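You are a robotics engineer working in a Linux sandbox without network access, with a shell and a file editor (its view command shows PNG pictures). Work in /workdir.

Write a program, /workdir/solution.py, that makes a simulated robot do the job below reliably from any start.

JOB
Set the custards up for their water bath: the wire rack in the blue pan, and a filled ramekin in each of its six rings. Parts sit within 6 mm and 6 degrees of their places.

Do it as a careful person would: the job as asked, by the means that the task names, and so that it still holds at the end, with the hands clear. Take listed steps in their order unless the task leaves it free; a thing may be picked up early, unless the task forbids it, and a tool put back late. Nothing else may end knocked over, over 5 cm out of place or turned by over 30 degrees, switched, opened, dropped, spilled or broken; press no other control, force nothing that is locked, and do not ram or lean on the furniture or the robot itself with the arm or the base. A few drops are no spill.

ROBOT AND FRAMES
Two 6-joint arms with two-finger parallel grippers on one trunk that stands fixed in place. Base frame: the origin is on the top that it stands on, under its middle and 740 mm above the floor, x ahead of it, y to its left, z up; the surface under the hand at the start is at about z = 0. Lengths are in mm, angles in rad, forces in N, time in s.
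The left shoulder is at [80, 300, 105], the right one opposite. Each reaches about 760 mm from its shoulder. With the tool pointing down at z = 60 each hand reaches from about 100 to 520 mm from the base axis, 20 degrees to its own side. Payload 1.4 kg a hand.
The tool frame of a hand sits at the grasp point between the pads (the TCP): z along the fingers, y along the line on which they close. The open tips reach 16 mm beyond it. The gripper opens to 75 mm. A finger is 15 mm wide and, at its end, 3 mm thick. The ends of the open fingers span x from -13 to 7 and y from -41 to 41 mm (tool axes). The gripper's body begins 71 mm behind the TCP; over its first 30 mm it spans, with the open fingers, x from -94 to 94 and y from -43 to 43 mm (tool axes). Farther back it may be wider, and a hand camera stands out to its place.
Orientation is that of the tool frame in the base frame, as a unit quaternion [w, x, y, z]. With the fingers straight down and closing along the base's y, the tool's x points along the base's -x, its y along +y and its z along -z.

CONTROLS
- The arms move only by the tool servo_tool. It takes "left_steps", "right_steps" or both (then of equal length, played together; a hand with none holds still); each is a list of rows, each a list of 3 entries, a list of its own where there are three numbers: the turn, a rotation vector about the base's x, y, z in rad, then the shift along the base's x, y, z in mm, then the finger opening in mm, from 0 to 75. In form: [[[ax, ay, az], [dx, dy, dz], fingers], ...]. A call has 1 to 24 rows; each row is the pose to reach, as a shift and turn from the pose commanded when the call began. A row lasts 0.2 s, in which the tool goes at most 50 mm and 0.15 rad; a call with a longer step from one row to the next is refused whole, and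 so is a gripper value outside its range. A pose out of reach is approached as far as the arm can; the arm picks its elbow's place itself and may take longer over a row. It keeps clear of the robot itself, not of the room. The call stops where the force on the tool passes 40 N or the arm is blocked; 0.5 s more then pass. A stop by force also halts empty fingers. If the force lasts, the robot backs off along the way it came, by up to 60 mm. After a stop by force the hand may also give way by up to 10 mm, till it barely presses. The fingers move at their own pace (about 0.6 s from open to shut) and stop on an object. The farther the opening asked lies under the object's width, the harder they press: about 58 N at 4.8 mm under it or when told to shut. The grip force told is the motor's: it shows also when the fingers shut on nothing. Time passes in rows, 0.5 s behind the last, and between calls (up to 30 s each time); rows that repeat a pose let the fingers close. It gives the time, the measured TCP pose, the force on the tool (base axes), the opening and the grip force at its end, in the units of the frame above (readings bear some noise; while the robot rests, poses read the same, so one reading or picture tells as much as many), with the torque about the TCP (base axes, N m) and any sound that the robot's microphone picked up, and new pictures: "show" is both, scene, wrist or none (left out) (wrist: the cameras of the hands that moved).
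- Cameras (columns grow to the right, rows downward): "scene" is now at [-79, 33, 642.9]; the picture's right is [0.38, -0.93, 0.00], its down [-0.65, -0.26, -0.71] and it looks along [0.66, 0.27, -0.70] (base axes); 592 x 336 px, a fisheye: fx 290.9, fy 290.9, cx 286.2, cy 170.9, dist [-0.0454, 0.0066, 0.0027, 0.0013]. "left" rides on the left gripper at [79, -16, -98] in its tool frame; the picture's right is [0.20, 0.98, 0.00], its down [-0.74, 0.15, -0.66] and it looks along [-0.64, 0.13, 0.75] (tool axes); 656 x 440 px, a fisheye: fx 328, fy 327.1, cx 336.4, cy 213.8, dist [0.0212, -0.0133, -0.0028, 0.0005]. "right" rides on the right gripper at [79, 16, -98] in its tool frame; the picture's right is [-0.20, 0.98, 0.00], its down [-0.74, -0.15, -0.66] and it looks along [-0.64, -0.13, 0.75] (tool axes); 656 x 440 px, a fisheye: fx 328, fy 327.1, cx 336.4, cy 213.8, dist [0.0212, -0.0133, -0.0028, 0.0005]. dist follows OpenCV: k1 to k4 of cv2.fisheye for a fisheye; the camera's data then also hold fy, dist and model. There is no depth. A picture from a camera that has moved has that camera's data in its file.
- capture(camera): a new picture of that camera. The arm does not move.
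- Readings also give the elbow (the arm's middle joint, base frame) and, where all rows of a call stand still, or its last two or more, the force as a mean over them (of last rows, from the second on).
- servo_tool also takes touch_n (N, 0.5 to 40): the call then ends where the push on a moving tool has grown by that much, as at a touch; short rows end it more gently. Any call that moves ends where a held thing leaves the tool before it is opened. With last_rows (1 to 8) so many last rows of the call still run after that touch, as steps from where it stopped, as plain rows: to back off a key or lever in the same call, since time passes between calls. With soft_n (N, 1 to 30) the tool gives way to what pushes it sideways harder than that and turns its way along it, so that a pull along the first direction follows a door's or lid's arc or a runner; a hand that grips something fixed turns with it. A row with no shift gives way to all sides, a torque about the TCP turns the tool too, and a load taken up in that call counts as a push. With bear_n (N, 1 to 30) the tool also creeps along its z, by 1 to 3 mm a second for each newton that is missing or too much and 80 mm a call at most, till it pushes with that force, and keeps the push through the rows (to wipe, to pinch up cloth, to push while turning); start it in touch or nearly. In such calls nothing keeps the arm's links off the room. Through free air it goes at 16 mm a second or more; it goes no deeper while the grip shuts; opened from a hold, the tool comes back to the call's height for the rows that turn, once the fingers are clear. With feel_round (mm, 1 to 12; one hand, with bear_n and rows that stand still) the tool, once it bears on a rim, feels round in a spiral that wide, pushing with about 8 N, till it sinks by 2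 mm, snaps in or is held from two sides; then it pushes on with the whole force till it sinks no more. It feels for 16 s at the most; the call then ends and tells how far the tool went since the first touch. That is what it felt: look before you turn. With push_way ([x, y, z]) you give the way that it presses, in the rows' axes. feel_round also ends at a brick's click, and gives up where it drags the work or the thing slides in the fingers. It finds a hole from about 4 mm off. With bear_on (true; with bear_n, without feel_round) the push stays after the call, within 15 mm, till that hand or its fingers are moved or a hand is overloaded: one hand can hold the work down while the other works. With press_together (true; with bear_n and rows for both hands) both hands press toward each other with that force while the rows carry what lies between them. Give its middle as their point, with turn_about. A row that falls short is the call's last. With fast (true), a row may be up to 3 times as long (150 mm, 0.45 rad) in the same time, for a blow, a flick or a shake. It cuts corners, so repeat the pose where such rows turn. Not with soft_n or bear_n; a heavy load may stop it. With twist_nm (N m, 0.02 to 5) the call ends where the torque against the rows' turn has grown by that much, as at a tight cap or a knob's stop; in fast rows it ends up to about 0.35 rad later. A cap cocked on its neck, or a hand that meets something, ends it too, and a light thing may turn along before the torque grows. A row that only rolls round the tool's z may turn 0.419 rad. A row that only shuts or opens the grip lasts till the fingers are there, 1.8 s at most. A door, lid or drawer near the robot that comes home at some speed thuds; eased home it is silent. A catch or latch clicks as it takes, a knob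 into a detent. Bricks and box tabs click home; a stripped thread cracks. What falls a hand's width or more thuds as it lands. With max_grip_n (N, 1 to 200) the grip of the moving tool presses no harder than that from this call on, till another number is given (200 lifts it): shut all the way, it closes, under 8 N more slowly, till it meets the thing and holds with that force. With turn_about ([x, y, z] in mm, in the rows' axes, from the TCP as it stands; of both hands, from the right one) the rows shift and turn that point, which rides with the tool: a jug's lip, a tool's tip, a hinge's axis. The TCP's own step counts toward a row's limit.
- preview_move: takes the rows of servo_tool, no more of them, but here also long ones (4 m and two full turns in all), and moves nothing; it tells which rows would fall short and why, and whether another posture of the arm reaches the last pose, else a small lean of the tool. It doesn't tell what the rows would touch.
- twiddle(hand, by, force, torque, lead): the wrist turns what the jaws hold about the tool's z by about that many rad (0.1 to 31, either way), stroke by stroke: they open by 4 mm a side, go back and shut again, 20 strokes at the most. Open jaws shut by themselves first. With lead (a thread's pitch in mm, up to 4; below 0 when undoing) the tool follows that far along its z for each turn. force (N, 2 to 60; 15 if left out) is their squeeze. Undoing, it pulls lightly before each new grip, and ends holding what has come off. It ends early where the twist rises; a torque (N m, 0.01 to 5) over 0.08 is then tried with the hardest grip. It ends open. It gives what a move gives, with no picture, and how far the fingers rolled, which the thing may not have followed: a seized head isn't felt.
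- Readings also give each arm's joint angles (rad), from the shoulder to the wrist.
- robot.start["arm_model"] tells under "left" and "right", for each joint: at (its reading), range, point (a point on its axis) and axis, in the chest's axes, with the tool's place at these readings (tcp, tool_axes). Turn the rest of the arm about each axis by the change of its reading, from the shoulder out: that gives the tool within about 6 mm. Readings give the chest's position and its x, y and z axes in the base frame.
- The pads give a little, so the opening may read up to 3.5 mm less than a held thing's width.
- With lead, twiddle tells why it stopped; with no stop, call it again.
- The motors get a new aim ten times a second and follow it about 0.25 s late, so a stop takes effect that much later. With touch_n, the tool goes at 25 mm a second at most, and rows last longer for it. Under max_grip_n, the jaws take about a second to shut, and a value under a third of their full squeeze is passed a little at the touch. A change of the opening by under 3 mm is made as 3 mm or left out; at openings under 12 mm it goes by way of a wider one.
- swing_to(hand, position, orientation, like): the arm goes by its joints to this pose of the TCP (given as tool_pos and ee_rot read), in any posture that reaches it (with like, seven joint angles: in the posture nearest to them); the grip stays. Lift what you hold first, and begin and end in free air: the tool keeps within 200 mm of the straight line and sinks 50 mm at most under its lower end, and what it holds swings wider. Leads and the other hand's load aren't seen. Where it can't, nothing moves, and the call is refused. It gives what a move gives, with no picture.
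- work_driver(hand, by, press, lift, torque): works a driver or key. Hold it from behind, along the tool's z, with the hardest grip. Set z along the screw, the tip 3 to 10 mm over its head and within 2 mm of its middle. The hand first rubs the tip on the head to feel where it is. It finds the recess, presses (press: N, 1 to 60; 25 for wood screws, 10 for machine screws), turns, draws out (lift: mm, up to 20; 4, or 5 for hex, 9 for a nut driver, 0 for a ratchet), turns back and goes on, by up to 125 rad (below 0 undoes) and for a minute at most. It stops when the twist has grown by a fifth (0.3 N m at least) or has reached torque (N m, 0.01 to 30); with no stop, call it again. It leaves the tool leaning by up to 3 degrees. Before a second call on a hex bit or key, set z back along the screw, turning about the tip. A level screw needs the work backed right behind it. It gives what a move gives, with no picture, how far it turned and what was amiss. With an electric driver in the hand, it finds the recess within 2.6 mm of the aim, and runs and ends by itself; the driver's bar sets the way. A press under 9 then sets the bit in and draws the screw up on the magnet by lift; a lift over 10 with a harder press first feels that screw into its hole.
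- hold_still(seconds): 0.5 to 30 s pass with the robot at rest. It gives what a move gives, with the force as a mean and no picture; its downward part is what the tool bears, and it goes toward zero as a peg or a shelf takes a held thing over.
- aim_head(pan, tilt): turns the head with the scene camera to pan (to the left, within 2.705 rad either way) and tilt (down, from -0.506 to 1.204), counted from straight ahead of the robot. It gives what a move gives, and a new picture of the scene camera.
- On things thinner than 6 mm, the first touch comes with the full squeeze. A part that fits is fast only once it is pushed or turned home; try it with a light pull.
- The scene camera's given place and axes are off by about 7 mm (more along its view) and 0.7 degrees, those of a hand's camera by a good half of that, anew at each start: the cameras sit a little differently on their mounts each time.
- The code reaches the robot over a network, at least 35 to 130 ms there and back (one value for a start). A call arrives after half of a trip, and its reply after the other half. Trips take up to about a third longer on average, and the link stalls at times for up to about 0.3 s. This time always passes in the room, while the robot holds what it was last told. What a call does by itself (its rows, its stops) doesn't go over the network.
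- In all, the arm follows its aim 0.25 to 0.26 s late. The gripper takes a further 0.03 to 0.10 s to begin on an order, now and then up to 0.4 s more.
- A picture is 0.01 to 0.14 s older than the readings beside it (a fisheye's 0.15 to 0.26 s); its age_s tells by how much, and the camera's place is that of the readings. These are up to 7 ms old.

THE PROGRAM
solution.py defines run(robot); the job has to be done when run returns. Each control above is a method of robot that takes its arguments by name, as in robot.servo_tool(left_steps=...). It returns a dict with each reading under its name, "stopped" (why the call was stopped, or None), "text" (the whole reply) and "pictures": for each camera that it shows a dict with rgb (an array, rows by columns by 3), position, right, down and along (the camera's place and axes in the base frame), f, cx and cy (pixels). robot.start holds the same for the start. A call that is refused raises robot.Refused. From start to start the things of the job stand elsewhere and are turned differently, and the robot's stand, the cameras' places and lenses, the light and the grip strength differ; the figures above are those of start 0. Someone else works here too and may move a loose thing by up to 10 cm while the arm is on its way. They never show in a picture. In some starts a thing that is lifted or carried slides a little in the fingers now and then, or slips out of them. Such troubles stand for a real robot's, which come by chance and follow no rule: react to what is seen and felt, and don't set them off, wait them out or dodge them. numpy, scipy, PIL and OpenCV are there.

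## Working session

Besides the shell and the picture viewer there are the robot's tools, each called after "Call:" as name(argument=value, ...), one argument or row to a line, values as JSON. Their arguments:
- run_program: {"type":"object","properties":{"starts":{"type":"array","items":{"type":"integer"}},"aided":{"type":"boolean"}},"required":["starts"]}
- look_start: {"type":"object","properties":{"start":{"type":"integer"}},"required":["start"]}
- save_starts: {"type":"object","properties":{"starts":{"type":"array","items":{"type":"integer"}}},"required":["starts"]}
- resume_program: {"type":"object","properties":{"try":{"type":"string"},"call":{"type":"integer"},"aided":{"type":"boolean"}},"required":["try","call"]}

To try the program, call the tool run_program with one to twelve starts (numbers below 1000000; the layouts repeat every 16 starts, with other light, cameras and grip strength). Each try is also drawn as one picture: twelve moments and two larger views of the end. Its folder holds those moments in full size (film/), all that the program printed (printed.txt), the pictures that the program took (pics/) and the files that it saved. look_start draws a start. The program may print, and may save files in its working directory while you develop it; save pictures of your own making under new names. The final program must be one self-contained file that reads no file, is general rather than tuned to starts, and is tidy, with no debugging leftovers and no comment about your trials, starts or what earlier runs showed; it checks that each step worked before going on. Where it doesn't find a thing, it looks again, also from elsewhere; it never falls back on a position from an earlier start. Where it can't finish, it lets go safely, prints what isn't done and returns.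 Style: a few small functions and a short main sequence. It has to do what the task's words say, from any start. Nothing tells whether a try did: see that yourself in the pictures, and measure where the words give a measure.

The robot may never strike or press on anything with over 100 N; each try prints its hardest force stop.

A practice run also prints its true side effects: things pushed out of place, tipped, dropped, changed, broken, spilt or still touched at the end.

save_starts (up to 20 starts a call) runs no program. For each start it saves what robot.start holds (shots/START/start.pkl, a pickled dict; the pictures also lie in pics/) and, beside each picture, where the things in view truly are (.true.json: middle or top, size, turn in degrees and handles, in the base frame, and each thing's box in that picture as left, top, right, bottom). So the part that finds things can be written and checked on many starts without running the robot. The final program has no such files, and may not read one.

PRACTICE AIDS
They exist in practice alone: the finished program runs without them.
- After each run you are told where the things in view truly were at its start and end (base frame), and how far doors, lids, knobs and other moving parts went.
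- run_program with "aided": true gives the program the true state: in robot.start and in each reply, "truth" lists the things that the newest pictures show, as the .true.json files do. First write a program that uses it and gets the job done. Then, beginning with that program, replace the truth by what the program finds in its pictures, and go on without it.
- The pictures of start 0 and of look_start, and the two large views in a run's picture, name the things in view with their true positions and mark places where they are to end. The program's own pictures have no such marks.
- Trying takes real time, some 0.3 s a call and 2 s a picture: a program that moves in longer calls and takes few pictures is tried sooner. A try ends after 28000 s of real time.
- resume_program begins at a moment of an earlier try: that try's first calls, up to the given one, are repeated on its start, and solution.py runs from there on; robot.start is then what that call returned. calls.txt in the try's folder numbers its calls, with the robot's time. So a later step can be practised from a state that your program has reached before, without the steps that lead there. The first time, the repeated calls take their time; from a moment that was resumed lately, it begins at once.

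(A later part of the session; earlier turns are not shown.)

View /workdir/pics/m0.png

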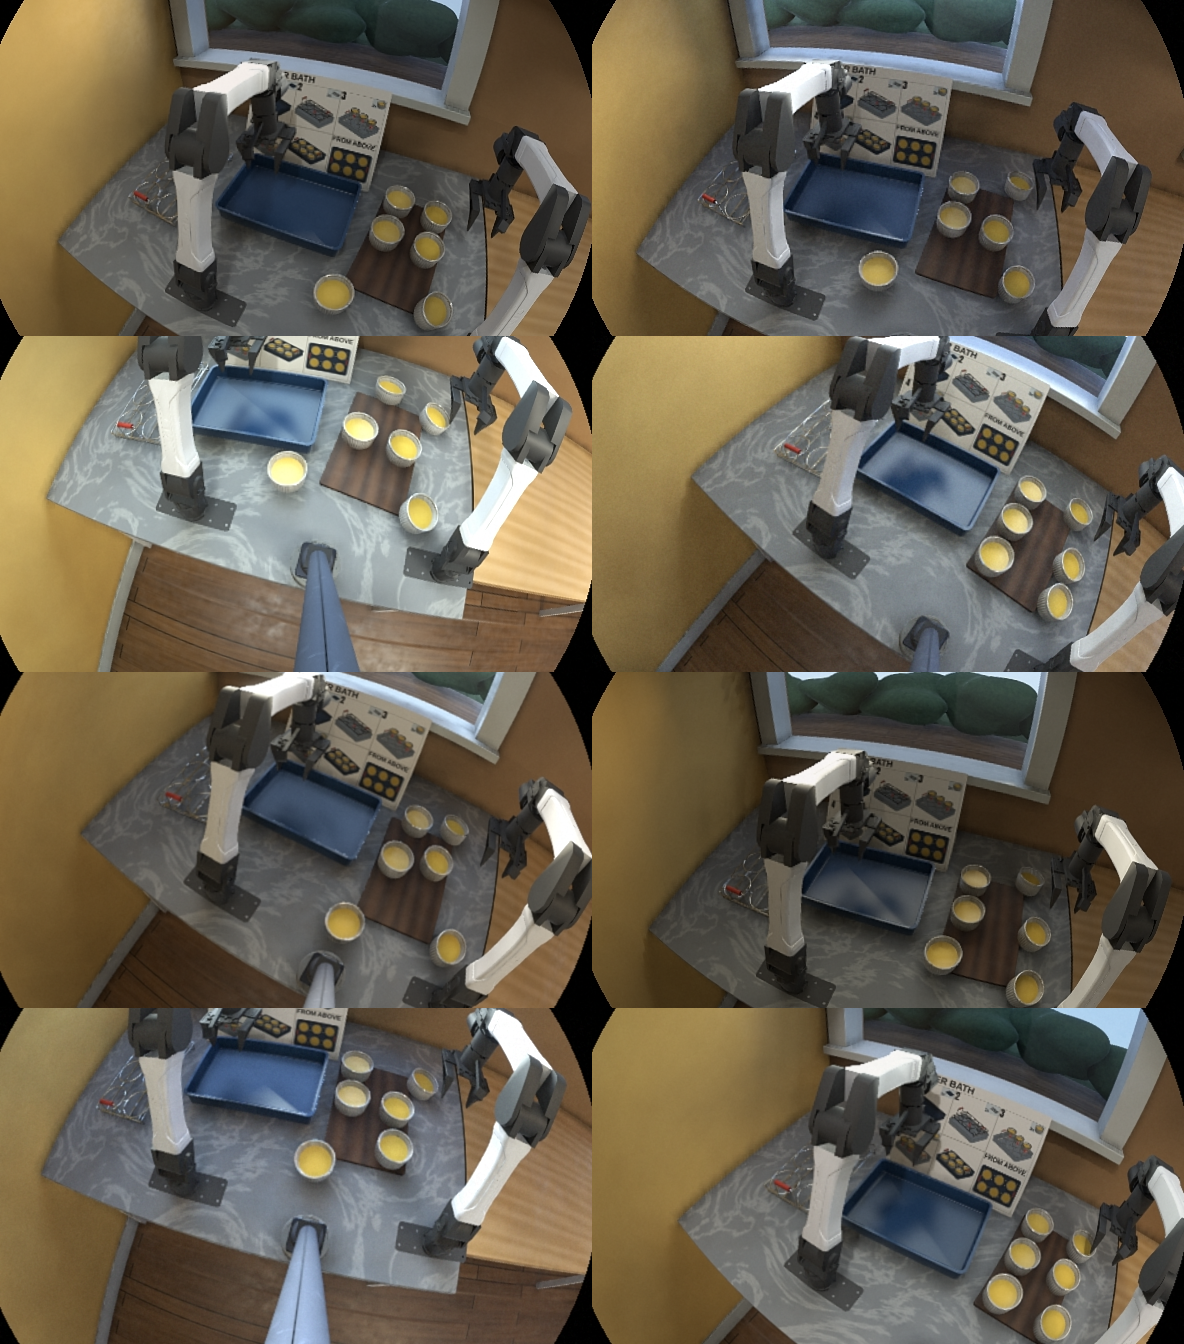

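View /workdir/pics/m1.png

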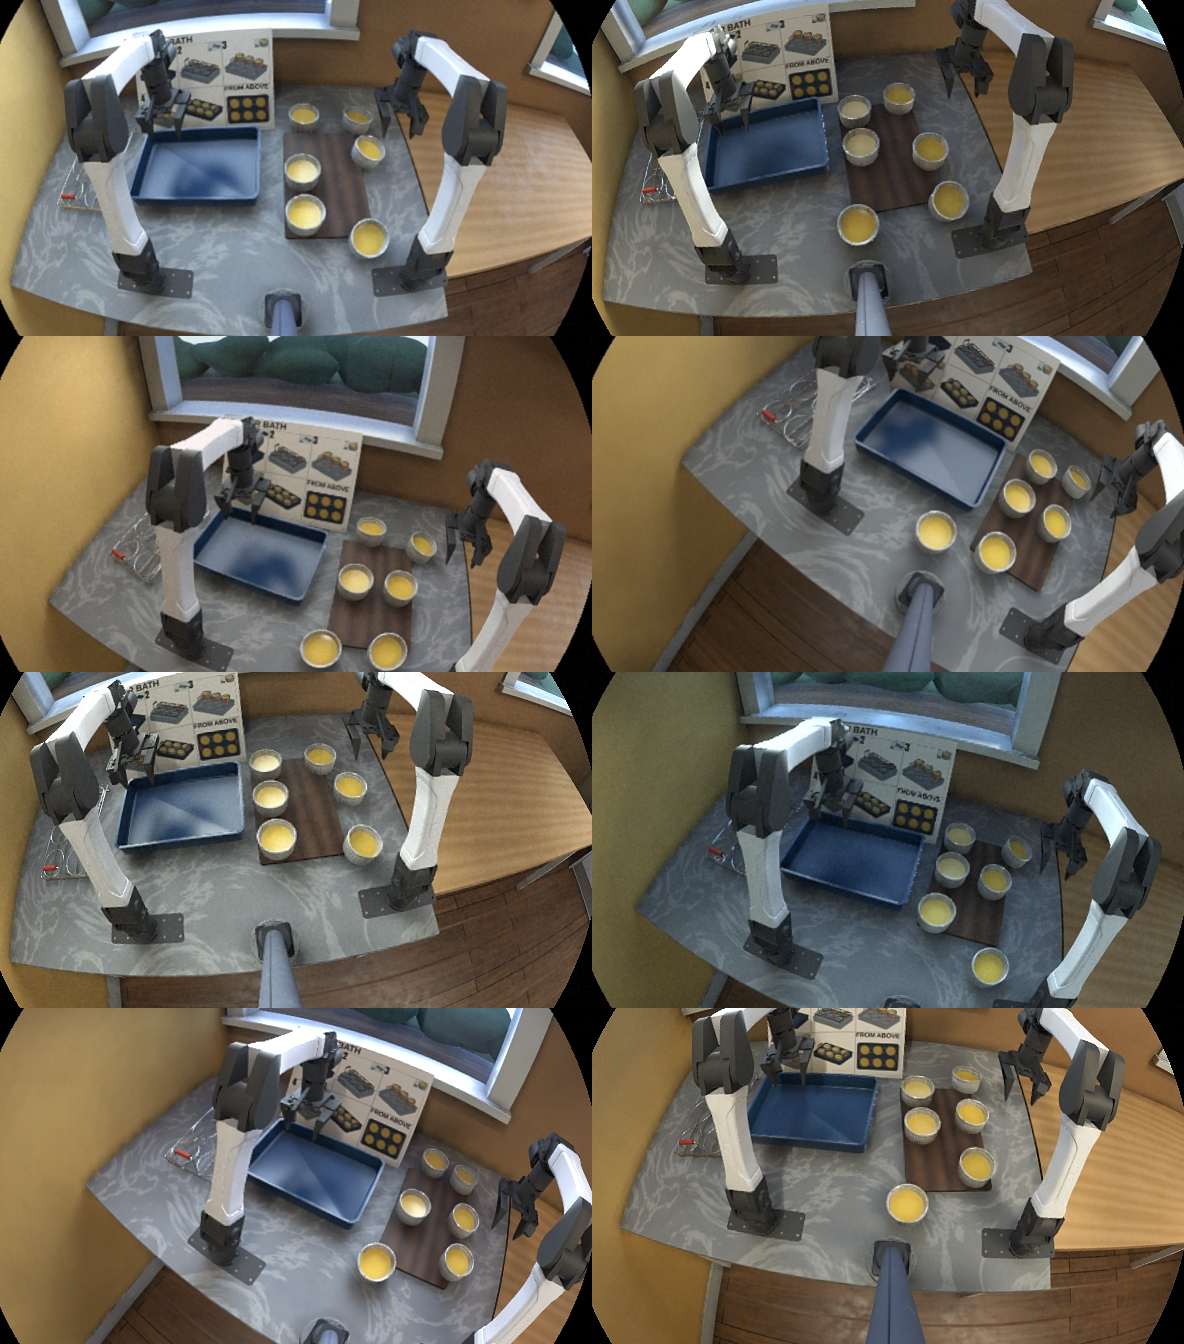

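```bash
cd /workdir && mkdir -p dev && cat > dev/base.py <<'E'
import numpy as np, cv2, pickle
from scipy.spatial.transform import Rotation as Rot

def quat_R(q): return Rot.from_quat([q[1],q[2],q[3],q[0]]).as_matrix()
DOWN=np.diag([-1.,1,-1])
def down(yaw=0,pitch=0,roll=0):
    return Rot.from_euler('z',yaw,degrees=True).as_matrix()@Rot.from_euler('y',-pitch,degrees=True).as_matrix()@Rot.from_euler('x',roll,degrees=True).as_matrix()@DOWN
class Rig:
    def __init__(s,robot):
        s.r=robot; s.last=robot.start; s.log=[]
        s.cmd={h:(np.array(s.last[h+'_tool_pos']),quat_R(s.last[h+'_ee_rot'])) for h in('left','right')}
        s.grip={'left':75,'right':75}
    def pose(s,h): return np.array(s.last[h+'_tool_pos']),quat_R(s.last[h+'_ee_rot'])
    def move(s,h,p,R=None,grip=None,step=30,astep=0.12,hold=0,**kw):
        p0,R0=s.cmd[h]
        R=R0 if R is None else R
        p=np.array(p,float)
        if grip is not None: s.grip[h]=grip
        rv=Rot.from_matrix(R@R0.T).as_rotvec(); d=p-p0
        n=int(max(1,np.ceil(np.linalg.norm(d)/step),np.ceil(np.linalg.norm(rv)/astep)))
        k=int(np.ceil(n/(24-hold))); m=int(np.ceil(n/k))
        for j in range(k):
            rows=[[(rv/k*i/m).tolist(),(d/k*i/m).tolist(),s.grip[h]] for i in range(1,m+1)]
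            if j==k-1: rows+=[rows[-1]]*hold
            s.last=s.r.servo_tool(**{h+'_steps':rows},**kw)
            if s.last['stopped']: print('STOP',s.last['stopped']); break
        s.cmd[h]=(p,R)
        q,Q=s.pose(h)
        print(h,'cmd',p.round(1),'err',(q-p).round(1),np.degrees(Rot.from_matrix(Q@R.T).as_rotvec()).round(1),'F',s.last[h+'_contact_force'],'w',s.last[h+'_grip_width'],'t',s.last['time_s'])
        return s.last
    def cap(s,c,tag=''):
        r=s.r.capture(camera=c)
        s.log.append((tag,c,r,dict(s.last)))
        return r
    def save(s): pickle.dump(s.log,open('log.pkl','wb'))
E
cat dev/base.py > solution.py; cat >> solution.py <<'E'
def run(robot):
    g=Rig(robot)
    print([m for m in dir(robot) if not m.startswith('_')])
    g.move('left',[330,300,230],down())
    print(g.last['text'])
    r=g.cap('left'); print(r['text']); print(r.keys())
    g.move('left',[330,230,230],down(0,35)); g.cap('left')
    g.move('left',[330,560,230],down(0,0)); g.cap('left')
    g.move('left',[350,568,130],down(0,0)); g.cap('left')
    g.move('left',[350,568,130],down(90,0)); g.cap('left')
    g.move('left',[350,568,230],down(90,-20)); g.cap('left')
    g.move('left',[380,568,230],down(0,-30)); g.cap('left')
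    g.move('left',[300,300,230],down(0,0))
    g.move('left',[250,150,230],down(-40,0))
    r=robot.aim_head(pan=0.8,tilt=0.9); print(r['text'])
    g.move('left',[250,560,230],down(50,0))
    r=robot.aim_head(pan=0.3,tilt=0.8)
    g.move('right',[350,-296,200],down(0,0))
    g.move('right',[355,-171,150],down(0,0)); g.cap('right')
    g.move('right',[355,-171-40,90],down(0,0)); g.cap('right')
    g.move('right',[280,-171,90],down(0,30)); g.cap('right')
    g.save()
E
```

```text
(no output)
```

Call:
run_program(
  starts=[0],
  aided=true,
)

```text
start 0: the program ran to its end; ended at 30 s after 26 calls; force stops 0; side effects: bath ramekin is still touched; picture: runs/003_start0/film.png
truly, at the start (base frame, mm): enamel pan middle [395.0, 216.0, 25.0], turned -91.0 degrees; wire rack middle [358.0, 568.0, 47.0], turned -3.0 degrees; filled ramekin middle [194.0, -211.0, 31.0], turned -54.0 degrees; filled ramekin middle [355.0, -171.0, 34.0], turned -76.0 degrees; filled ramekin middle [472.0, -189.0, 34.0], turned -53.0 degrees; filled ramekin middle [174.0, 28.0, 24.0], turned -96.0 degrees; filled ramekin middle [373.0, -53.0, 34.0], turned -7.0 degrees; filled ramekin middle [491.0, -72.0, 34.0], turned 16.0 degrees; ramekin board middle [364.0, -112.0, 5.0], turned -99.0 degrees; bath leaflet middle [623.0, 230.0, 133.0], turned -90.0 degrees
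truly, at the end (base frame, mm): enamel pan middle [395.0, 216.0, 25.0], turned -91.0 degrees; wire rack middle [358.0, 568.0, 47.0], turned -3.0 degrees; filled ramekin middle [194.0, -211.0, 31.0], turned -54.0 degrees; filled ramekin middle [349.0, -155.0, 44.0], turned -60.0 degrees; filled ramekin middle [472.0, -189.0, 34.0], turned -53.0 degrees; filled ramekin middle [174.0, 28.0, 24.0], turned -96.0 degrees; filled ramekin middle [373.0, -53.0, 34.0], turned -7.0 degrees; filled ramekin middle [491.0, -72.0, 34.0], turned 16.0 degrees; ramekin board middle [364.0, -112.0, 5.0], turned -99.0 degrees; bath leaflet middle [623.0, 230.0, 133.0], turned -90.0 degrees
, 0.0]
right_grip_width: 75.0
right_grasp_force: 0.0
right_joint angles: [0.007, 0.452, 0.0, 1.286, 1.428, 1.566, 0.007]
right_elbow: [194.9, -299.2, 343.1]
left joints allow a turn about the tool's z of: [2.094, -2.094]
chest position: [-0.1, -0.0, 105.0]
chest axes: [[1.0, 0.0, 0.0], [0.0, 1.0, 0.0], [0.0, 0.0, 1.0]]
head pan, tilt: [0.386, 0.778]
taken
dict_keys(['stopped', 'text', 'taken', 'truth', 'pictures'])
left cmd [330. 230. 230.] err [ 44.5  -0.2 -67.2] [-0.3  0.8 -0.2] F [3.9, -1.5, 3.6] w 75.0 t 2.9
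left cmd [330. 560. 230.] err [ 42.4 -54.6 -68.6] [ 0.1 -5.4 -0.2] F [-7.3, -5.4, -5.0] w 75.0 t 5.6
left cmd [350. 568. 130.] err [ 44.7 -50.5 -66.5] [ 0.1 -5.5 -0.2] F [-1.8, -1.5, -0.6] w 75.0 t 7.1
left cmd [350. 568. 130.] err [ 45.5 -51.7 -72.3] [ 4.7 -0.2 -0.6] F [3.6, 3.0, 0.1] w 75.0 t 10.6
left cmd [350. 568. 230.] err [  42.9  -52.  -118.6] [15.1 -0.3  0.1] F [-4.3, -3.3, -1.9] w 75.0 t 11.9
left cmd [380. 568. 230.] err [  12.7  -52.6 -118.5] [ 19.1 -20.3  87.3] F [-3.1, -2.6, -2.3] w 75.0 t 12.8
left cmd [300. 300. 230.] err [  12.8  -50.5 -120.7] [-26.7 -19.5  85. ] F [2.5, 1.8, 2.6] w 75.0 t 15.6
left cmd [250. 150. 230.] err [  12.9  -48.  -121.9] [-33.4   2.1  85.6] F [2.2, -1.2, 1.6] w 75.0 t 17.4
time_s: 18.8
left_tool_pos: [262.8, 101.0, 108.3]
left_ee_rot: [0.074, -0.39, 0.883, -0.252]
left_contact_force: [0.1, 1.6, -0.1]
left_torque: [0.04, 0.04, 0.04]
left_grip_width: 75.0
left_grasp_force: 0.0
left_joint angles: [0.522, -0.386, 0.0, 2.34, 0.684, 1.398, 1.398]
left_elbow: [-9.1, 338.8, 350.1]
right_tool_pos: [397.1, -296.2, 121.5]
right_ee_rot: [-0.012, 0.0, 1.0, 0.003]
right_contact_force: [-0.4, -0.1, -0.6]
right_torque: [-0.02, -0.05, 0.01]
right_grip_width: 75.0
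right_grasp_force: 0.0
right_joint angles: [0.007, 0.452, 0.0, 1.286, 1.428, 1.566, 0.007]
right_elbow: [194.9, -299.2, 343.1]
chest position: [-0.1, -0.0, 105.0]
chest axes: [[1.0, 0.0, 0.0], [0.0, 1.0, 0.0], [0.0, 0.0, 1.0]]
head pan, tilt: [0.799, 0.901]
left cmd [250. 560. 230.] err [  12.7  -56.1 -120.9] [ -2.6 -33.4  84.3] F [0.1, -2.1, -1.3] w 75.0 t 22.2
right cmd [ 350. -296.  200.] err [ 21.   -0.8 -40.7] [0.3 1.  0. ] F [-0.3, -0.1, -1.5] w 75.0 t 24.8
right cmd [ 355. -171.  150.] err [ 17.6  -1.7 -36.3] [0.3 1.  0.2] F [-1.3, -0.8, -0.2] w 75.0 t 26.4
right cmd [ 355. -211.   90.] err [ 19.9   5.6 -32.4] [1.1 0.9 0.2] F [6.4, 2.7, 4.9] w 75.0 t 27.8
right cmd [ 280. -171.   90.] err [ 34.1   0.8 -29.2] [ 0.9 -2.2 -1.1] F [7.3, 0.8, 3.8] w 74.8 t 29.6
```

```bash
cd /workdir && ls runs/003_start0 runs/003_start0/pics; head -60 runs/003_start0/printed.txt; cat runs/003_start0/calls.txt | cut -c1-300
```

```text
runs/003_start0:
calls.txt
film
film.png
log.pkl
pics
printed.txt
solution.py

runs/003_start0/pics:
000_left.json
000_left.png
000_right.json
000_right.png
000_scene.json
000_scene.png
002_left.json
002_left.png
004_left.json
004_left.png
007_left.json
007_left.png
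009_left.json
009_left.png
012_left.json
012_left.png
014_left.json
014_left.png
016_left.json
016_left.png
020_scene.json
020_scene.png
022_scene.json
022_scene.png
025_right.json
025_right.png
027_right.json
027_right.png
030_right.json
030_right.png
['Refused', 'start']
left cmd [330. 300. 230.] err [ 45.2  -2.6 -70.5] [-0.2  0.2  0. ] F [3.0, -0.5, 1.5] w 75.0 t 1.0
time_s: 1.0
left_tool_pos: [375.2, 297.4, 159.5]
left_ee_rot: [-0.002, 0.0, 1.0, -0.002]
left_contact_force: [3.0, -0.5, 1.5]
left_torque: [0.02, -0.03, 0.02]
left_grip_width: 75.0
left_grasp_force: 0.1
left_joint angles: [0.005, 0.356, 0.0, 1.265, 1.522, 1.566, 0.005]
left_elbow: [172.0, 298.7, 352.1]
left hand out of reach, approached as far as the arm can: row 2 (row 2: joint 4 at its end (1 is at the shoulder); short by 7.0 mm and 0.0 rad)
right_tool_pos: [397.1, -296.2, 121.5]
right_ee_rot: [-0.012, 0.0, 1.0, 0.003]
right_contact_force: [0.0, -0.2, -0.2]
right_torque: [-0.01, 0.02, 0.0]
right_grip_width: 75.0
right_grasp_force: 0.0
right_joint angles: [0.007, 0.452, 0.0, 1.286, 1.428, 1.566, 0.007]
right_elbow: [194.9, -299.2, 343.1]
left joints allow a turn about the tool's z of: [2.094, -2.094]
chest position: [-0.1, -0.0, 105.0]
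chest axes: [[1.0, 0.0, 0.0], [0.0, 1.0, 0.0], [0.0, 0.0, 1.0]]
head pan, tilt: [0.386, 0.778]
taken
dict_keys(['stopped', 'text', 'taken', 'truth', 'pictures'])
left cmd [330. 230. 230.] err [ 44.5  -0.2 -67.2] [-0.3  0.8 -0.2] F [3.9, -1.5, 3.6] w 75.0 t 2.9
left cmd [330. 560. 230.] err [ 42.4 -54.6 -68.6] [ 0.1 -5.4 -0.2] F [-7.3, -5.4, -5.0] w 75.0 t 5.6
left cmd [350. 568. 130.] err [ 44.7 -50.5 -66.5] [ 0.1 -5.5 -0.2] F [-1.8, -1.5, -0.6] w 75.0 t 7.1
left cmd [350. 568. 130.] err [ 45.5 -51.7 -72.3] [ 4.7 -0.2 -0.6] F [3.6, 3.0, 0.1] w 75.0 t 10.6
left cmd [350. 568. 230.] err [  42.9  -52.  -118.6] [15.1 -0.3  0.1] F [-4.3, -3.3, -1.9] w 75.0 t 11.9
left cmd [380. 568. 230.] err [  12.7  -52.6 -118.5] [ 19.1 -20.3  87.3] F [-3.1, -2.6, -2.3] w 75.0 t 12.8
left cmd [300. 300. 230.] err [  12.8  -50.5 -120.7] [-26.7 -19.5  85. ] F [2.5, 1.8, 2.6] w 75.0 t 15.6
left cmd [250. 150. 230.] err [  12.9  -48.  -121.9] [-33.4   2.1  85.6] F [2.2, -1.2, 1.6] w 75.0 t 17.4
time_s: 18.8
left_tool_pos: [262.8, 101.0, 108.3]
left_ee_rot: [0.074, -0.39, 0.883, -0.252]
left_contact_force: [0.1, 1.6, -0.1]
left_torque: [0.04, 0.04, 0.04]
left_grip_width: 75.0
left_grasp_force: 0.0
left_joint angles: [0.522, -0.386, 0.0, 2.34, 0.684, 1.398, 1.398]
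left_elbow: [-9.1, 338.8, 350.1]
right_tool_pos: [397.1, -296.2, 121.5]
right_ee_rot: [-0.012, 0.0, 1.0, 0.003]
right_contact_force: [-0.4, -0.1, -0.6]
right_torque: [-0.02, -0.05, 0.01]
right_grip_width: 75.0
right_grasp_force: 0.0
right_joint angles: [0.007, 0.452, 0.0, 1.286, 1.428, 1.566, 0.007]
right_elbow: [194.9, -299.2, 343.1]
chest position: [-0.1, -0.0, 105.0]
chest axes: [[1.0, 0.0, 0.0], [0.0, 1.0, 0.0], [0.0, 0.0, 1.0]]
head pan, tilt: [0.799, 0.901]
left cmd [250. 560. 230.] err [  12.7  -56.1 -120.9] [ -2.6 -33.4  84.3] F [0.1, -2.1, -1.3] w 75.0 t 22.2
right cmd [ 350. -296.  200.] err [ 21.   -0.8 -40.7] [0.3 1.  0. ] F [-0.3, -0.1, -1.5] w 75.0 t 24.8
right cmd [ 355. -171.  150.] err [ 17.6  -1.7 -36.3] [0.3 1.  0.2] F [-1.3, -0.8, -0.2] w 75.0 t 26.4
right cmd [ 355. -211.   90.] err [ 19.9   5.6 -32.4] [1.1 0.9 0.2] F [6.4, 2.7, 4.9] w 75.0 t 27.8
right cmd [ 280. -171.   90.] err [ 34.1   0.8 -29.2] [ 0.9 -2.2 -1.1] F [7.3, 0.8, 3.8] w 74.8 t 29.6
1 1.0 s servo_tool
2 1.1 s capture
3 2.9 s servo_tool
4 3.0 s capture
5 5.6 s servo_tool
6 5.7 s capture
7 7.1 s servo_tool
8 7.2 s capture
9 10.6 s servo_tool
10 10.7 s capture
11 11.9 s servo_tool
12 12.0 s capture
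13 12.8 s servo_tool
14 12.9 s capture
15 15.6 s servo_tool
16 17.4 s servo_tool
17 18.8 s aim_head
18 22.2 s servo_tool
19 23.6 s aim_head
20 24.8 s servo_tool
21 26.4 s servo_tool
22 26.5 s capture
23 27.8 s servo_tool
24 27.9 s capture
25 29.6 s servo_tool
26 29.7 s capture
```

View /workdir/runs/003_start0/film.png

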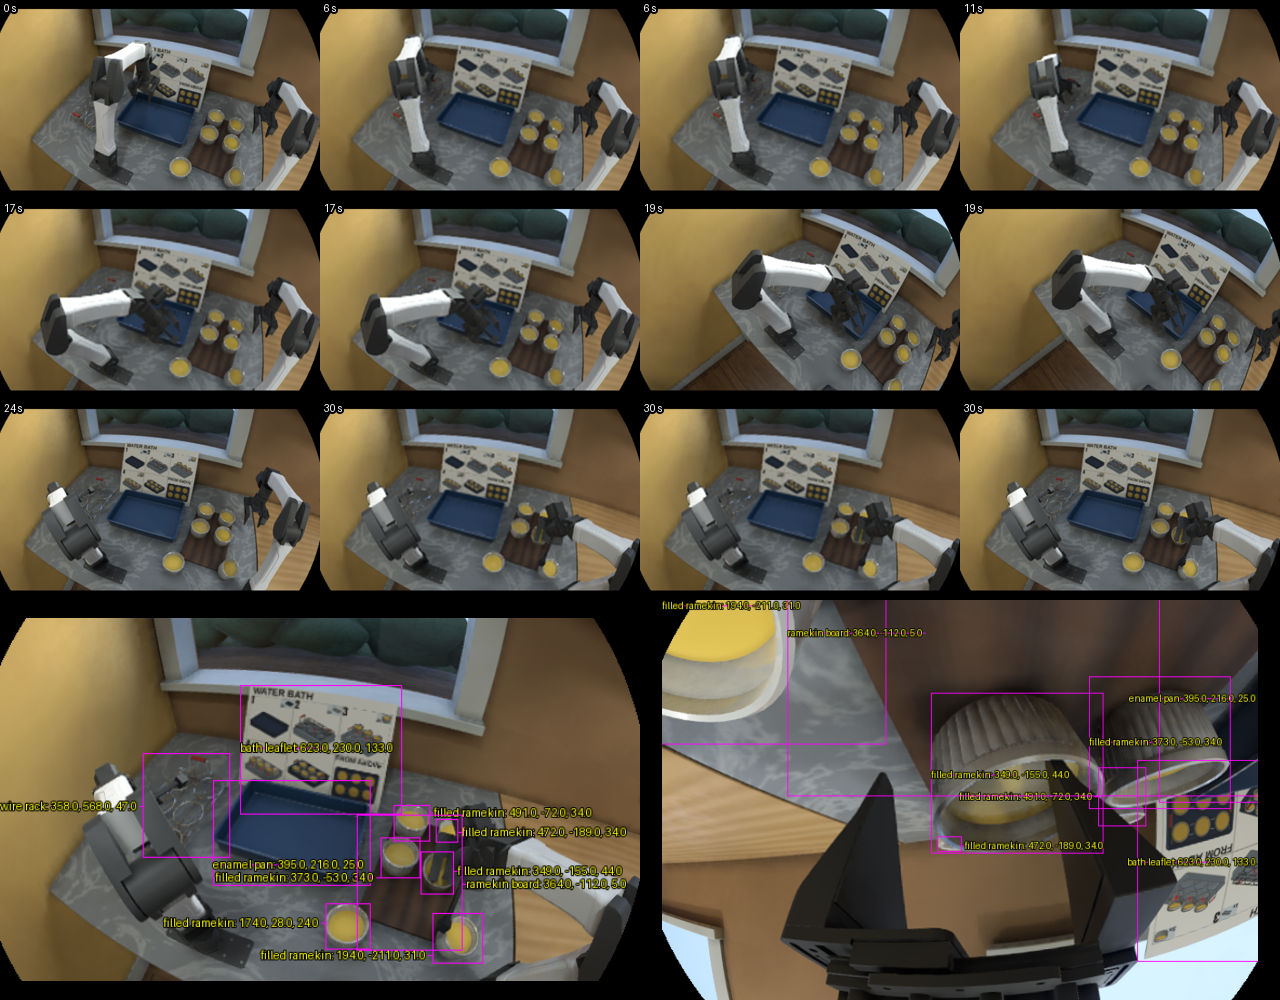

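```bash
cd /workdir && cat > dev/mont.py <<'E'
import cv2,numpy as np,sys
def mont(files,out,cols=2,scale=1.0,gamma=1.0):
    ims=[cv2.imread(f) if isinstance(f,str) else f for f in files]
    H=max(i.shape[0] for i in ims);W=max(i.shape[1] for i in ims)
    res=[]
    for f,i in zip(files,ims):
        c=np.zeros((H,W,3),np.uint8); c[:i.shape[0],:i.shape[1]]=i
        if gamma!=1: c=(255*(c/255.)**gamma).astype(np.uint8)
        c=cv2.resize(c,None,fx=scale,fy=scale,interpolation=cv2.INTER_CUBIC if scale>1 else cv2.INTER_AREA)
        if isinstance(f,str): cv2.putText(c,f.split('/')[-1],(4,14),0,0.45,(0,255,255),1)
        res.append(c)
    while len(res)%cols: res.append(np.zeros_like(res[0]))
    cv2.imwrite(out,np.vstack([np.hstack(res[i:i+cols]) for i in range(0,len(res),cols)]))
if __name__=='__main__':
    mont(sys.argv[4:],sys.argv[1],int(sys.argv[2]),float(sys.argv[3]))
E
P=runs/003_start0/pics; python3 dev/mont.py pics/a.png 2 1 $P/004_left.png $P/007_left.png $P/009_left.png $P/012_left.png $P/014_left.png $P/025_right.png
```

```text
(no output)
```

View /workdir/pics/a.png

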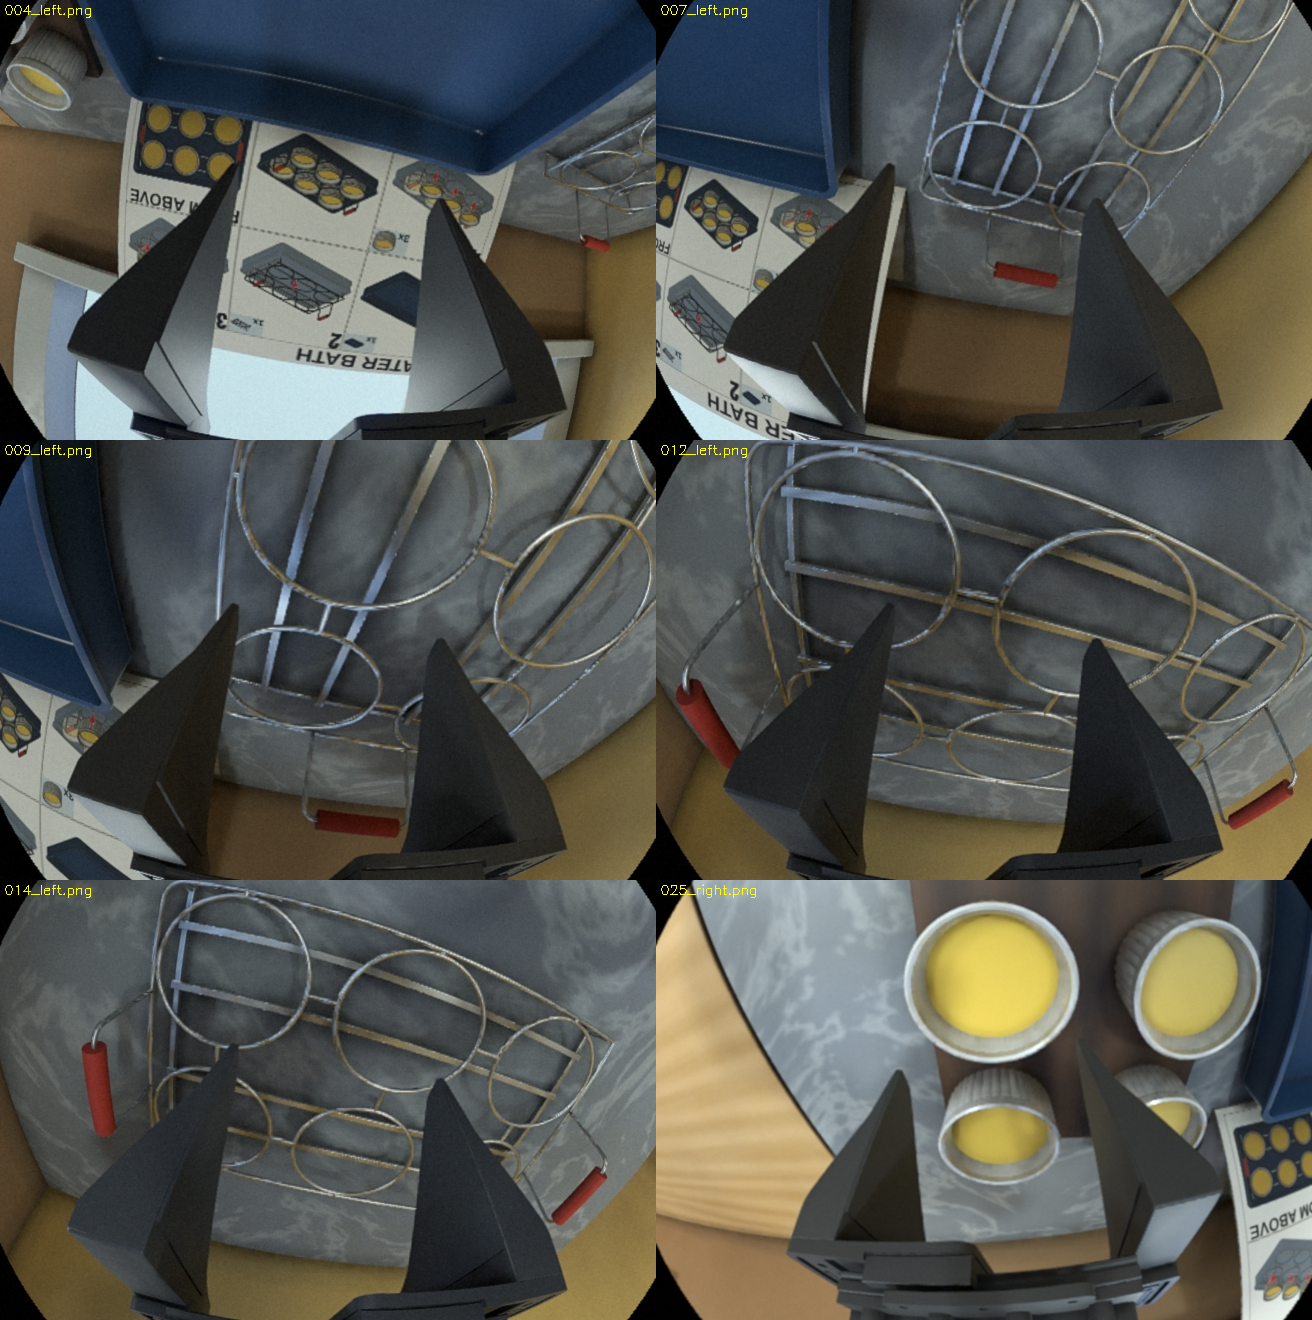

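```bash
cd /workdir && cat > dev/kin.py <<'E'
import numpy as np
from scipy.spatial.transform import Rotation as Rot
def rotv(v):
    import cv2
    return cv2.Rodrigues(np.asarray(v,float))[0]
def logR(R): return Rot.from_matrix(R).as_rotvec()
class Kin:
    def __init__(s,m,chest):
        J=[0,1,3,4,5,6]
        s.at=np.array(m['at'])[J]; s.rng=np.array(m['range'])[J]
        s.pt=np.array(m['point'])[J]+chest; s.ax=np.array(m['axis'])[J]; s.ax/=np.linalg.norm(s.ax,axis=1)[:,None]
        s.tcp=np.array(m['tcp'])+chest; s.R=Rot.from_matrix(np.array(m['tool_axes']).T).as_matrix()
    def fk(s,q):
        R=np.eye(3);t=np.zeros(3);P=[];A=[]
        for a,p,d in zip(s.ax,s.pt,q-s.at):
            P.append(R@p+t);A.append(R@a)
            r=rotv(a*d); t=t+R@(p-r@p); R=R@r
        return R@s.tcp+t,R@s.R,np.array(P),np.array(A)
    def ik(s,p,R,q=None,margin=0.0):
        q=s.at.copy() if q is None else np.array(q,float)
        for i in range(60):
            x,X,P,A=s.fk(q)
            e=np.r_[p-x,200*logR(R@X.T)]
            if np.linalg.norm(e)<0.05: break
            J=np.vstack([np.cross(A,x-P).T,200*A.T])
            dq=np.linalg.solve(J.T@J+25*np.eye(6),J.T@e)
            q=np.clip(q+dq*min(1,0.4/np.abs(dq).max()),s.rng[:,0]+margin,s.rng[:,1]-margin)
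        return q,np.linalg.norm(e)
E
cat > dev/t1.py <<'E'
import sys; sys.path.insert(0,'dev')
from kin import *; from base import *
d=pickle.load(open('shots/0/start.pkl','rb'))
K=Kin(d['arm_model']['left'],np.array(d['chest position']))
L=pickle.load(open('runs/003_start0/log.pkl','rb'))
for tag,c,r,st in L:
    if c=='left':
        q=np.array(st['left_joint angles'])[[0,1,3,4,5,6]]
        x,X,_,_=K.fk(q); print((x-st['left_tool_pos']).round(1),np.degrees(logR(X@quat_R(st['left_ee_rot']).T)).round(2))
for pitch in (-20,-10,0,10,20,30):
  print('pitch',pitch)
  for z in (20,50,80,110,140,170,200,230,260):
    ok=[r for r in range(60,760,10) if K.ik(np.array([60+r,300,z]),down(0,pitch),margin=0.02)[1]<1]
    print('  z',z,(ok[0],ok[-1]) if ok else None,end='')
  print()
E
python3 dev/t1.py; python3 -c "
import pickle
L=pickle.load(open('/workdir/runs/003_start0/log.pkl','rb'))
print(L[3][2]['truth']); print(L[3][3].keys())"
```

```text
[ 0.1 -0.1  0.3] [-0.05 -0.14  0.  ]
[-0.3 -0.3 -0. ] [ 0.06  0.02 -0.07]
[ 0.4 -0.1 -0.1] [ 0.02 -0.04  0.01]
[-0.4 -0.3  0.3] [0.04 0.02 0.01]
[-0.1 -0.  -0.2] [-0.03  0.04 -0.01]
[ 0.2 -0.4 -0.2] [-0.1   0.04 -0.2 ]
[-0.5  0.1 -0.4] [-0.09  0.16  0.03]
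pitch -20
  z 20 (60, 350)  z 50 (60, 320)  z 80 (60, 280)  z 110 (90, 200)  z 140 None  z 170 None  z 200 None  z 230 None  z 260 None
pitch -10
  z 20 (60, 410)  z 50 (60, 380)  z 80 (60, 350)  z 110 (60, 310)  z 140 (150, 220)  z 170 None  z 200 None  z 230 None  z 260 None
pitch 0
  z 20 (60, 460)  z 50 (60, 440)  z 80 (60, 420)  z 110 (60, 390)  z 140 (100, 350)  z 170 (170, 270)  z 200 None  z 230 None  z 260 None
pitch 10
  z 20 (60, 510)  z 50 (60, 490)  z 80 (60, 480)  z 110 (60, 460)  z 140 (80, 430)  z 170 (110, 400)  z 200 (170, 330)  z 230 None  z 260 None
pitch 20
  z 20 (60, 550)  z 50 (60, 540)  z 80 (60, 530)  z 110 (60, 510)  z 140 (60, 490)  z 170 (90, 470)  z 200 (120, 440)  z 230 (170, 390)  z 260 None
pitch 30
  z 20 (60, 590)  z 50 (60, 580)  z 80 (60, 570)  z 110 (60, 560)  z 140 (60, 540)  z 170 (70, 520)  z 200 (90, 500)  z 230 (110, 470)  z 260 (150, 430)
[{'name': 'enamel pan', 'centre': [395.0, 216.0, 25.0], 'size': [336.0, 226.0, 50.0], 'yaw': -91.0, 'tilt': 0, 'foot_top_z': [0.0, 50.0]}, {'name': 'wire rack', 'centre': [358.0, 568.0, 47.0], 'size': [325.0, 210.0, 94.0], 'yaw': -3.0, 'tilt': 0, 'foot_top_z': [0.0, 95.0], 'handles': [[202.0, 576.0, 88.0], [513.0, 559.0, 88.0]]}, {'name': 'filled ramekin', 'centre': [194.0, -211.0, 31.0], 'size': [88.0, 88.0, 49.0], 'yaw': -54.0, 'tilt': 11, 'foot_top_z': [-5.0, 67.0]}, {'name': 'filled ramekin', 'centre': [355.0, -171.0, 34.0], 'size': [88.0, 88.0, 49.0], 'yaw': -76.0, 'tilt': 0, 'foot_top_z': [10.0, 59.0]}, {'name': 'filled ramekin', 'centre': [472.0, -189.0, 34.0], 'size': [88.0, 88.0, 49.0], 'yaw': -53.0, 'tilt': 0, 'foot_top_z': [10.0, 59.0]}, {'name': 'filled ramekin', 'centre': [174.0, 28.0, 24.0], 'size': [88.0, 88.0, 49.0], 'yaw': -96.0, 'tilt': 0, 'foot_top_z': [0.0, 49.0]}, {'name':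 'filled ramekin', 'centre': [373.0, -53.0, 34.0], 'size': [88.0, 88.0, 49.0], 'yaw': -7.0, 'tilt': 0, 'foot_top_z': [10.0, 59.0]}, {'name': 'filled ramekin', 'centre': [491.0, -72.0, 34.0], 'size': [88.0, 88.0, 49.0], 'yaw': 16.0, 'tilt': 0, 'foot_top_z': [10.0, 59.0]}, {'name': 'ramekin board', 'centre': [364.0, -112.0, 5.0], 'size': [210.0, 325.0, 10.0], 'yaw': -99.0, 'tilt': 0, 'foot_top_z': [0.0, 10.0]}, {'name': 'bath leaflet', 'centre': [623.0, 230.0, 133.0], 'size': [420.0, 193.0, 265.0], 'yaw': -90.0, 'tilt': 0, 'foot_top_z': [0.0, 265.0]}]
dict_keys(['stopped', 'text', 'time_s', 'left_tool_pos', 'left_ee_rot', 'left_contact_force', 'left_torque', 'left_grip_width', 'left_grasp_force', 'left_joint angles', 'left_elbow', 'right_tool_pos', 'right_ee_rot', 'right_contact_force', 'right_torque', 'right_grip_width', 'right_grasp_force', 'right_joint angles', 'right_elbow', "left joints allow a turn about the tool's z of", 'chest position', 'chest axes', 'head pan, tilt', 'truth', 'pictures'])
```

```bash
cd /workdir && cat > dev/base.py <<'E'
import numpy as np, cv2, pickle
from scipy.spatial.transform import Rotation as Rot
def rotv(v): return cv2.Rodrigues(np.asarray(v,float))[0]
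def logR(R): return Rot.from_matrix(R).as_rotvec()
def quat_R(q): return Rot.from_quat([q[1],q[2],q[3],q[0]]).as_matrix()
DOWN=np.diag([-1.,1,-1])
def Rz(a): return rotv([0,0,np.radians(a)])
def down(yaw=0,pitch=0,roll=0,spin=0):
    return Rz(yaw)@Rot.from_euler('y',-pitch,degrees=True).as_matrix()@Rot.from_euler('x',roll,degrees=True).as_matrix()@Rz(spin)@DOWN
class Kin:
    def __init__(s,m,chest):
        J=[0,1,3,4,5,6]
        s.at=np.array(m['at'])[J]; s.rng=np.array(m['range'])[J]
        s.pt=np.array(m['point'])[J]+chest; s.ax=np.array(m['axis'])[J]; s.ax/=np.linalg.norm(s.ax,axis=1)[:,None]
        s.tcp=np.array(m['tcp'])+chest; s.R=Rot.from_matrix(np.array(m['tool_axes']).T).as_matrix()
    def fk(s,q):
        R=np.eye(3);t=np.zeros(3);P=[];A=[]
        for a,p,d in zip(s.ax,s.pt,q-s.at):
            P.append(R@p+t);A.append(R@a)
            r=rotv(a*d); t=t+R@(p-r@p); R=R@r
        return R@s.tcp+t,R@s.R,np.array(P),np.array(A)
    def ik(s,p,R,q=None,margin=0.0):
        q=s.at.copy() if q is None else np.array(q,float)
        for i in range(60):
            x,X,P,A=s.fk(q)
            e=np.r_[p-x,200*logR(R@X.T)]
            if np.linalg.norm(e)<0.05: break
            J=np.vstack([np.cross(A,x-P).T,200*A.T])
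            dq=np.linalg.solve(J.T@J+25*np.eye(6),J.T@e)
            q=np.clip(q+dq*min(1,0.4/np.abs(dq).max()),s.rng[:,0]+margin,s.rng[:,1]-margin)
        return q,np.linalg.norm(e)
class Rig:
    def __init__(s,robot):
        s.r=robot; s.last=robot.start; s.log=[]
        s.K={h:Kin(robot.start['arm_model'][h],np.array(robot.start['chest position'])) for h in('left','right')}
        s.grip={'left':75,'right':75}
    def pose(s,h): return np.array(s.last[h+'_tool_pos']),quat_R(s.last[h+'_ee_rot'])
    def q(s,h): return np.array(s.last[h+'_joint angles'])[[0,1,3,4,5,6]]
    def rows(s,h,poses,hold=0,**kw):
        p0,R0=s.pose(h)
        while poses:
            part,poses=poses[:24-hold],poses[24-hold:]
            rows=[[logR(R@R0.T).tolist(),(p-p0).tolist(),s.grip[h]] for p,R in part]
            if not poses: rows+=[rows[-1]]*hold
            s.last=s.r.servo_tool(**{h+'_steps':rows},**kw)
            p0,R0=part[-1]
            if s.last['stopped']: print('STOP',s.last['stopped']); break
            for l in s.last['text'].split('\n'):
                if 'reach' in l or 'sound' in l: print(l)
        q,Q=s.pose(h)
        print(h,'cmd',p0.round(1),'err',(q-p0).round(1),np.degrees(logR(Q@R0.T)).round(1),'F',s.last[h+'_contact_force'],'w',s.last[h+'_grip_width'],s.last[h+'_grasp_force'],'t',s.last['time_s'])
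        return s.last
    def move(s,h,p,R=None,grip=None,step=30,astep=0.12,hold=0,**kw):
        p0,R0=s.pose(h)
        R=R0 if R is None else R
        p=np.array(p,float)
        if grip is not None: s.grip[h]=grip
        rv=logR(R@R0.T); d=p-p0
        n=int(max(1,np.ceil(np.linalg.norm(d)/step),np.ceil(np.linalg.norm(rv)/astep)))
        return s.rows(h,[(p0+d*i/n,rotv(rv*i/n)@R0) for i in range(1,n+1)],hold,**kw)
    def jmove(s,h,p,R,hold=1):
        K=s.K[h]; q0=s.q(h); q1,e=K.ik(np.array(p,float),R,q0,0.05)
        if e>1: print('unreachable',p,e); return
        n=1
        while True:
            P=[K.fk(q0+(q1-q0)*i/n)[:2] for i in range(n+1)]
            if all(np.linalg.norm(a[0]-b[0])<40 and np.linalg.norm(logR(a[1]@b[1].T))<0.13 for a,b in zip(P,P[1:])): break
            n+=1
        return s.rows(h,P[1:],hold)
    def fingers(s,h,w,n=4,**kw):
        s.grip[h]=w; p,R=s.pose(h); return s.rows(h,[(p,R)]*n,**kw)
    def cap(s,c,tag=''):
        r=s.r.capture(camera=c)
        s.log.append((tag,c,r,dict(s.last)))
        return r
    def save(s): pickle.dump(s.log,open('log.pkl','wb'))
E
cat dev/base.py > solution.py; cat >> solution.py <<'E'
def run(robot):
    g=Rig(robot)
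    def v(h,p,R,tag):
        g.jmove(h,p,R); g.cap(h,tag)
    v('left',[400,230,200],down(-10,35),'leaflet')
    v('left',[400,230,220],down(-10,25),'pan')
    v('left',[330,230,150],down(0,0),'pan')
    v('left',[380,230,140],down(0,3),'pan')
    v('left',[380,300,140],down(0,5,0,-90),'pan')
    v('left',[380,130,140],down(-20,10,0,100),'pan')
    v('left',[380,300,200],down(0,25,0,0),'pan')
    v('left',[330,520,220],down(40,25,0,0),'rack')
    v('left',[380,560,200],down(40,25,0,-40),'rack')
    v('left',[380,560,170],down(40,17,0,50),'rack')
    v('left',[330,540,130],down(40,5,0,50),'rack')
    v('left',[330,540,130],down(40,5,0,-40),'rack')
    v('left',[260,540,140],down(50,0,0,-50),'rack')
    v('left',[300,460,130],down(35,25,0,55),'rack')
    v('left',[300,300,180],down(0,10,0,0),'x')
    for w in (50,25,12,0):
        g.fingers('left',w); g.cap('left','f%d'%w)
    g.fingers('left',75)
    v('right',[400,-130,150],down(25,10,0,-25),'ram')
    v('right',[350,-130,120],down(25,0,0,-25),'ram')
    v('right',[300,-150,110],down(25,0,0,-25),'ram')
    v('right',[300,-150,110],down(25,0,0,45),'ram')
    v('right',[200,-50,110],down(60,0,0,0),'ram')
    v('right',[200,-50,130],down(60,25,0,0),'ram')
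    for w in (50,25,12,0):
        g.fingers('right',w); g.cap('right','f%d'%w)
    g.fingers('right',75)
    v('left',[260,130,130],down(-40,0,0,0),'x'); g.cap('right','gripper')
    v('left',[260,130,130],down(-40,0,0,-70),'x'); g.cap('right','gripper')
    v('left',[260,130,130],down(-40,0,0,20),'x'); g.cap('right','gripper')
    robot.aim_head(pan=0.2,tilt=1.0); g.cap('scene','s')
    g.save()
E
```

```text
(no output)
```

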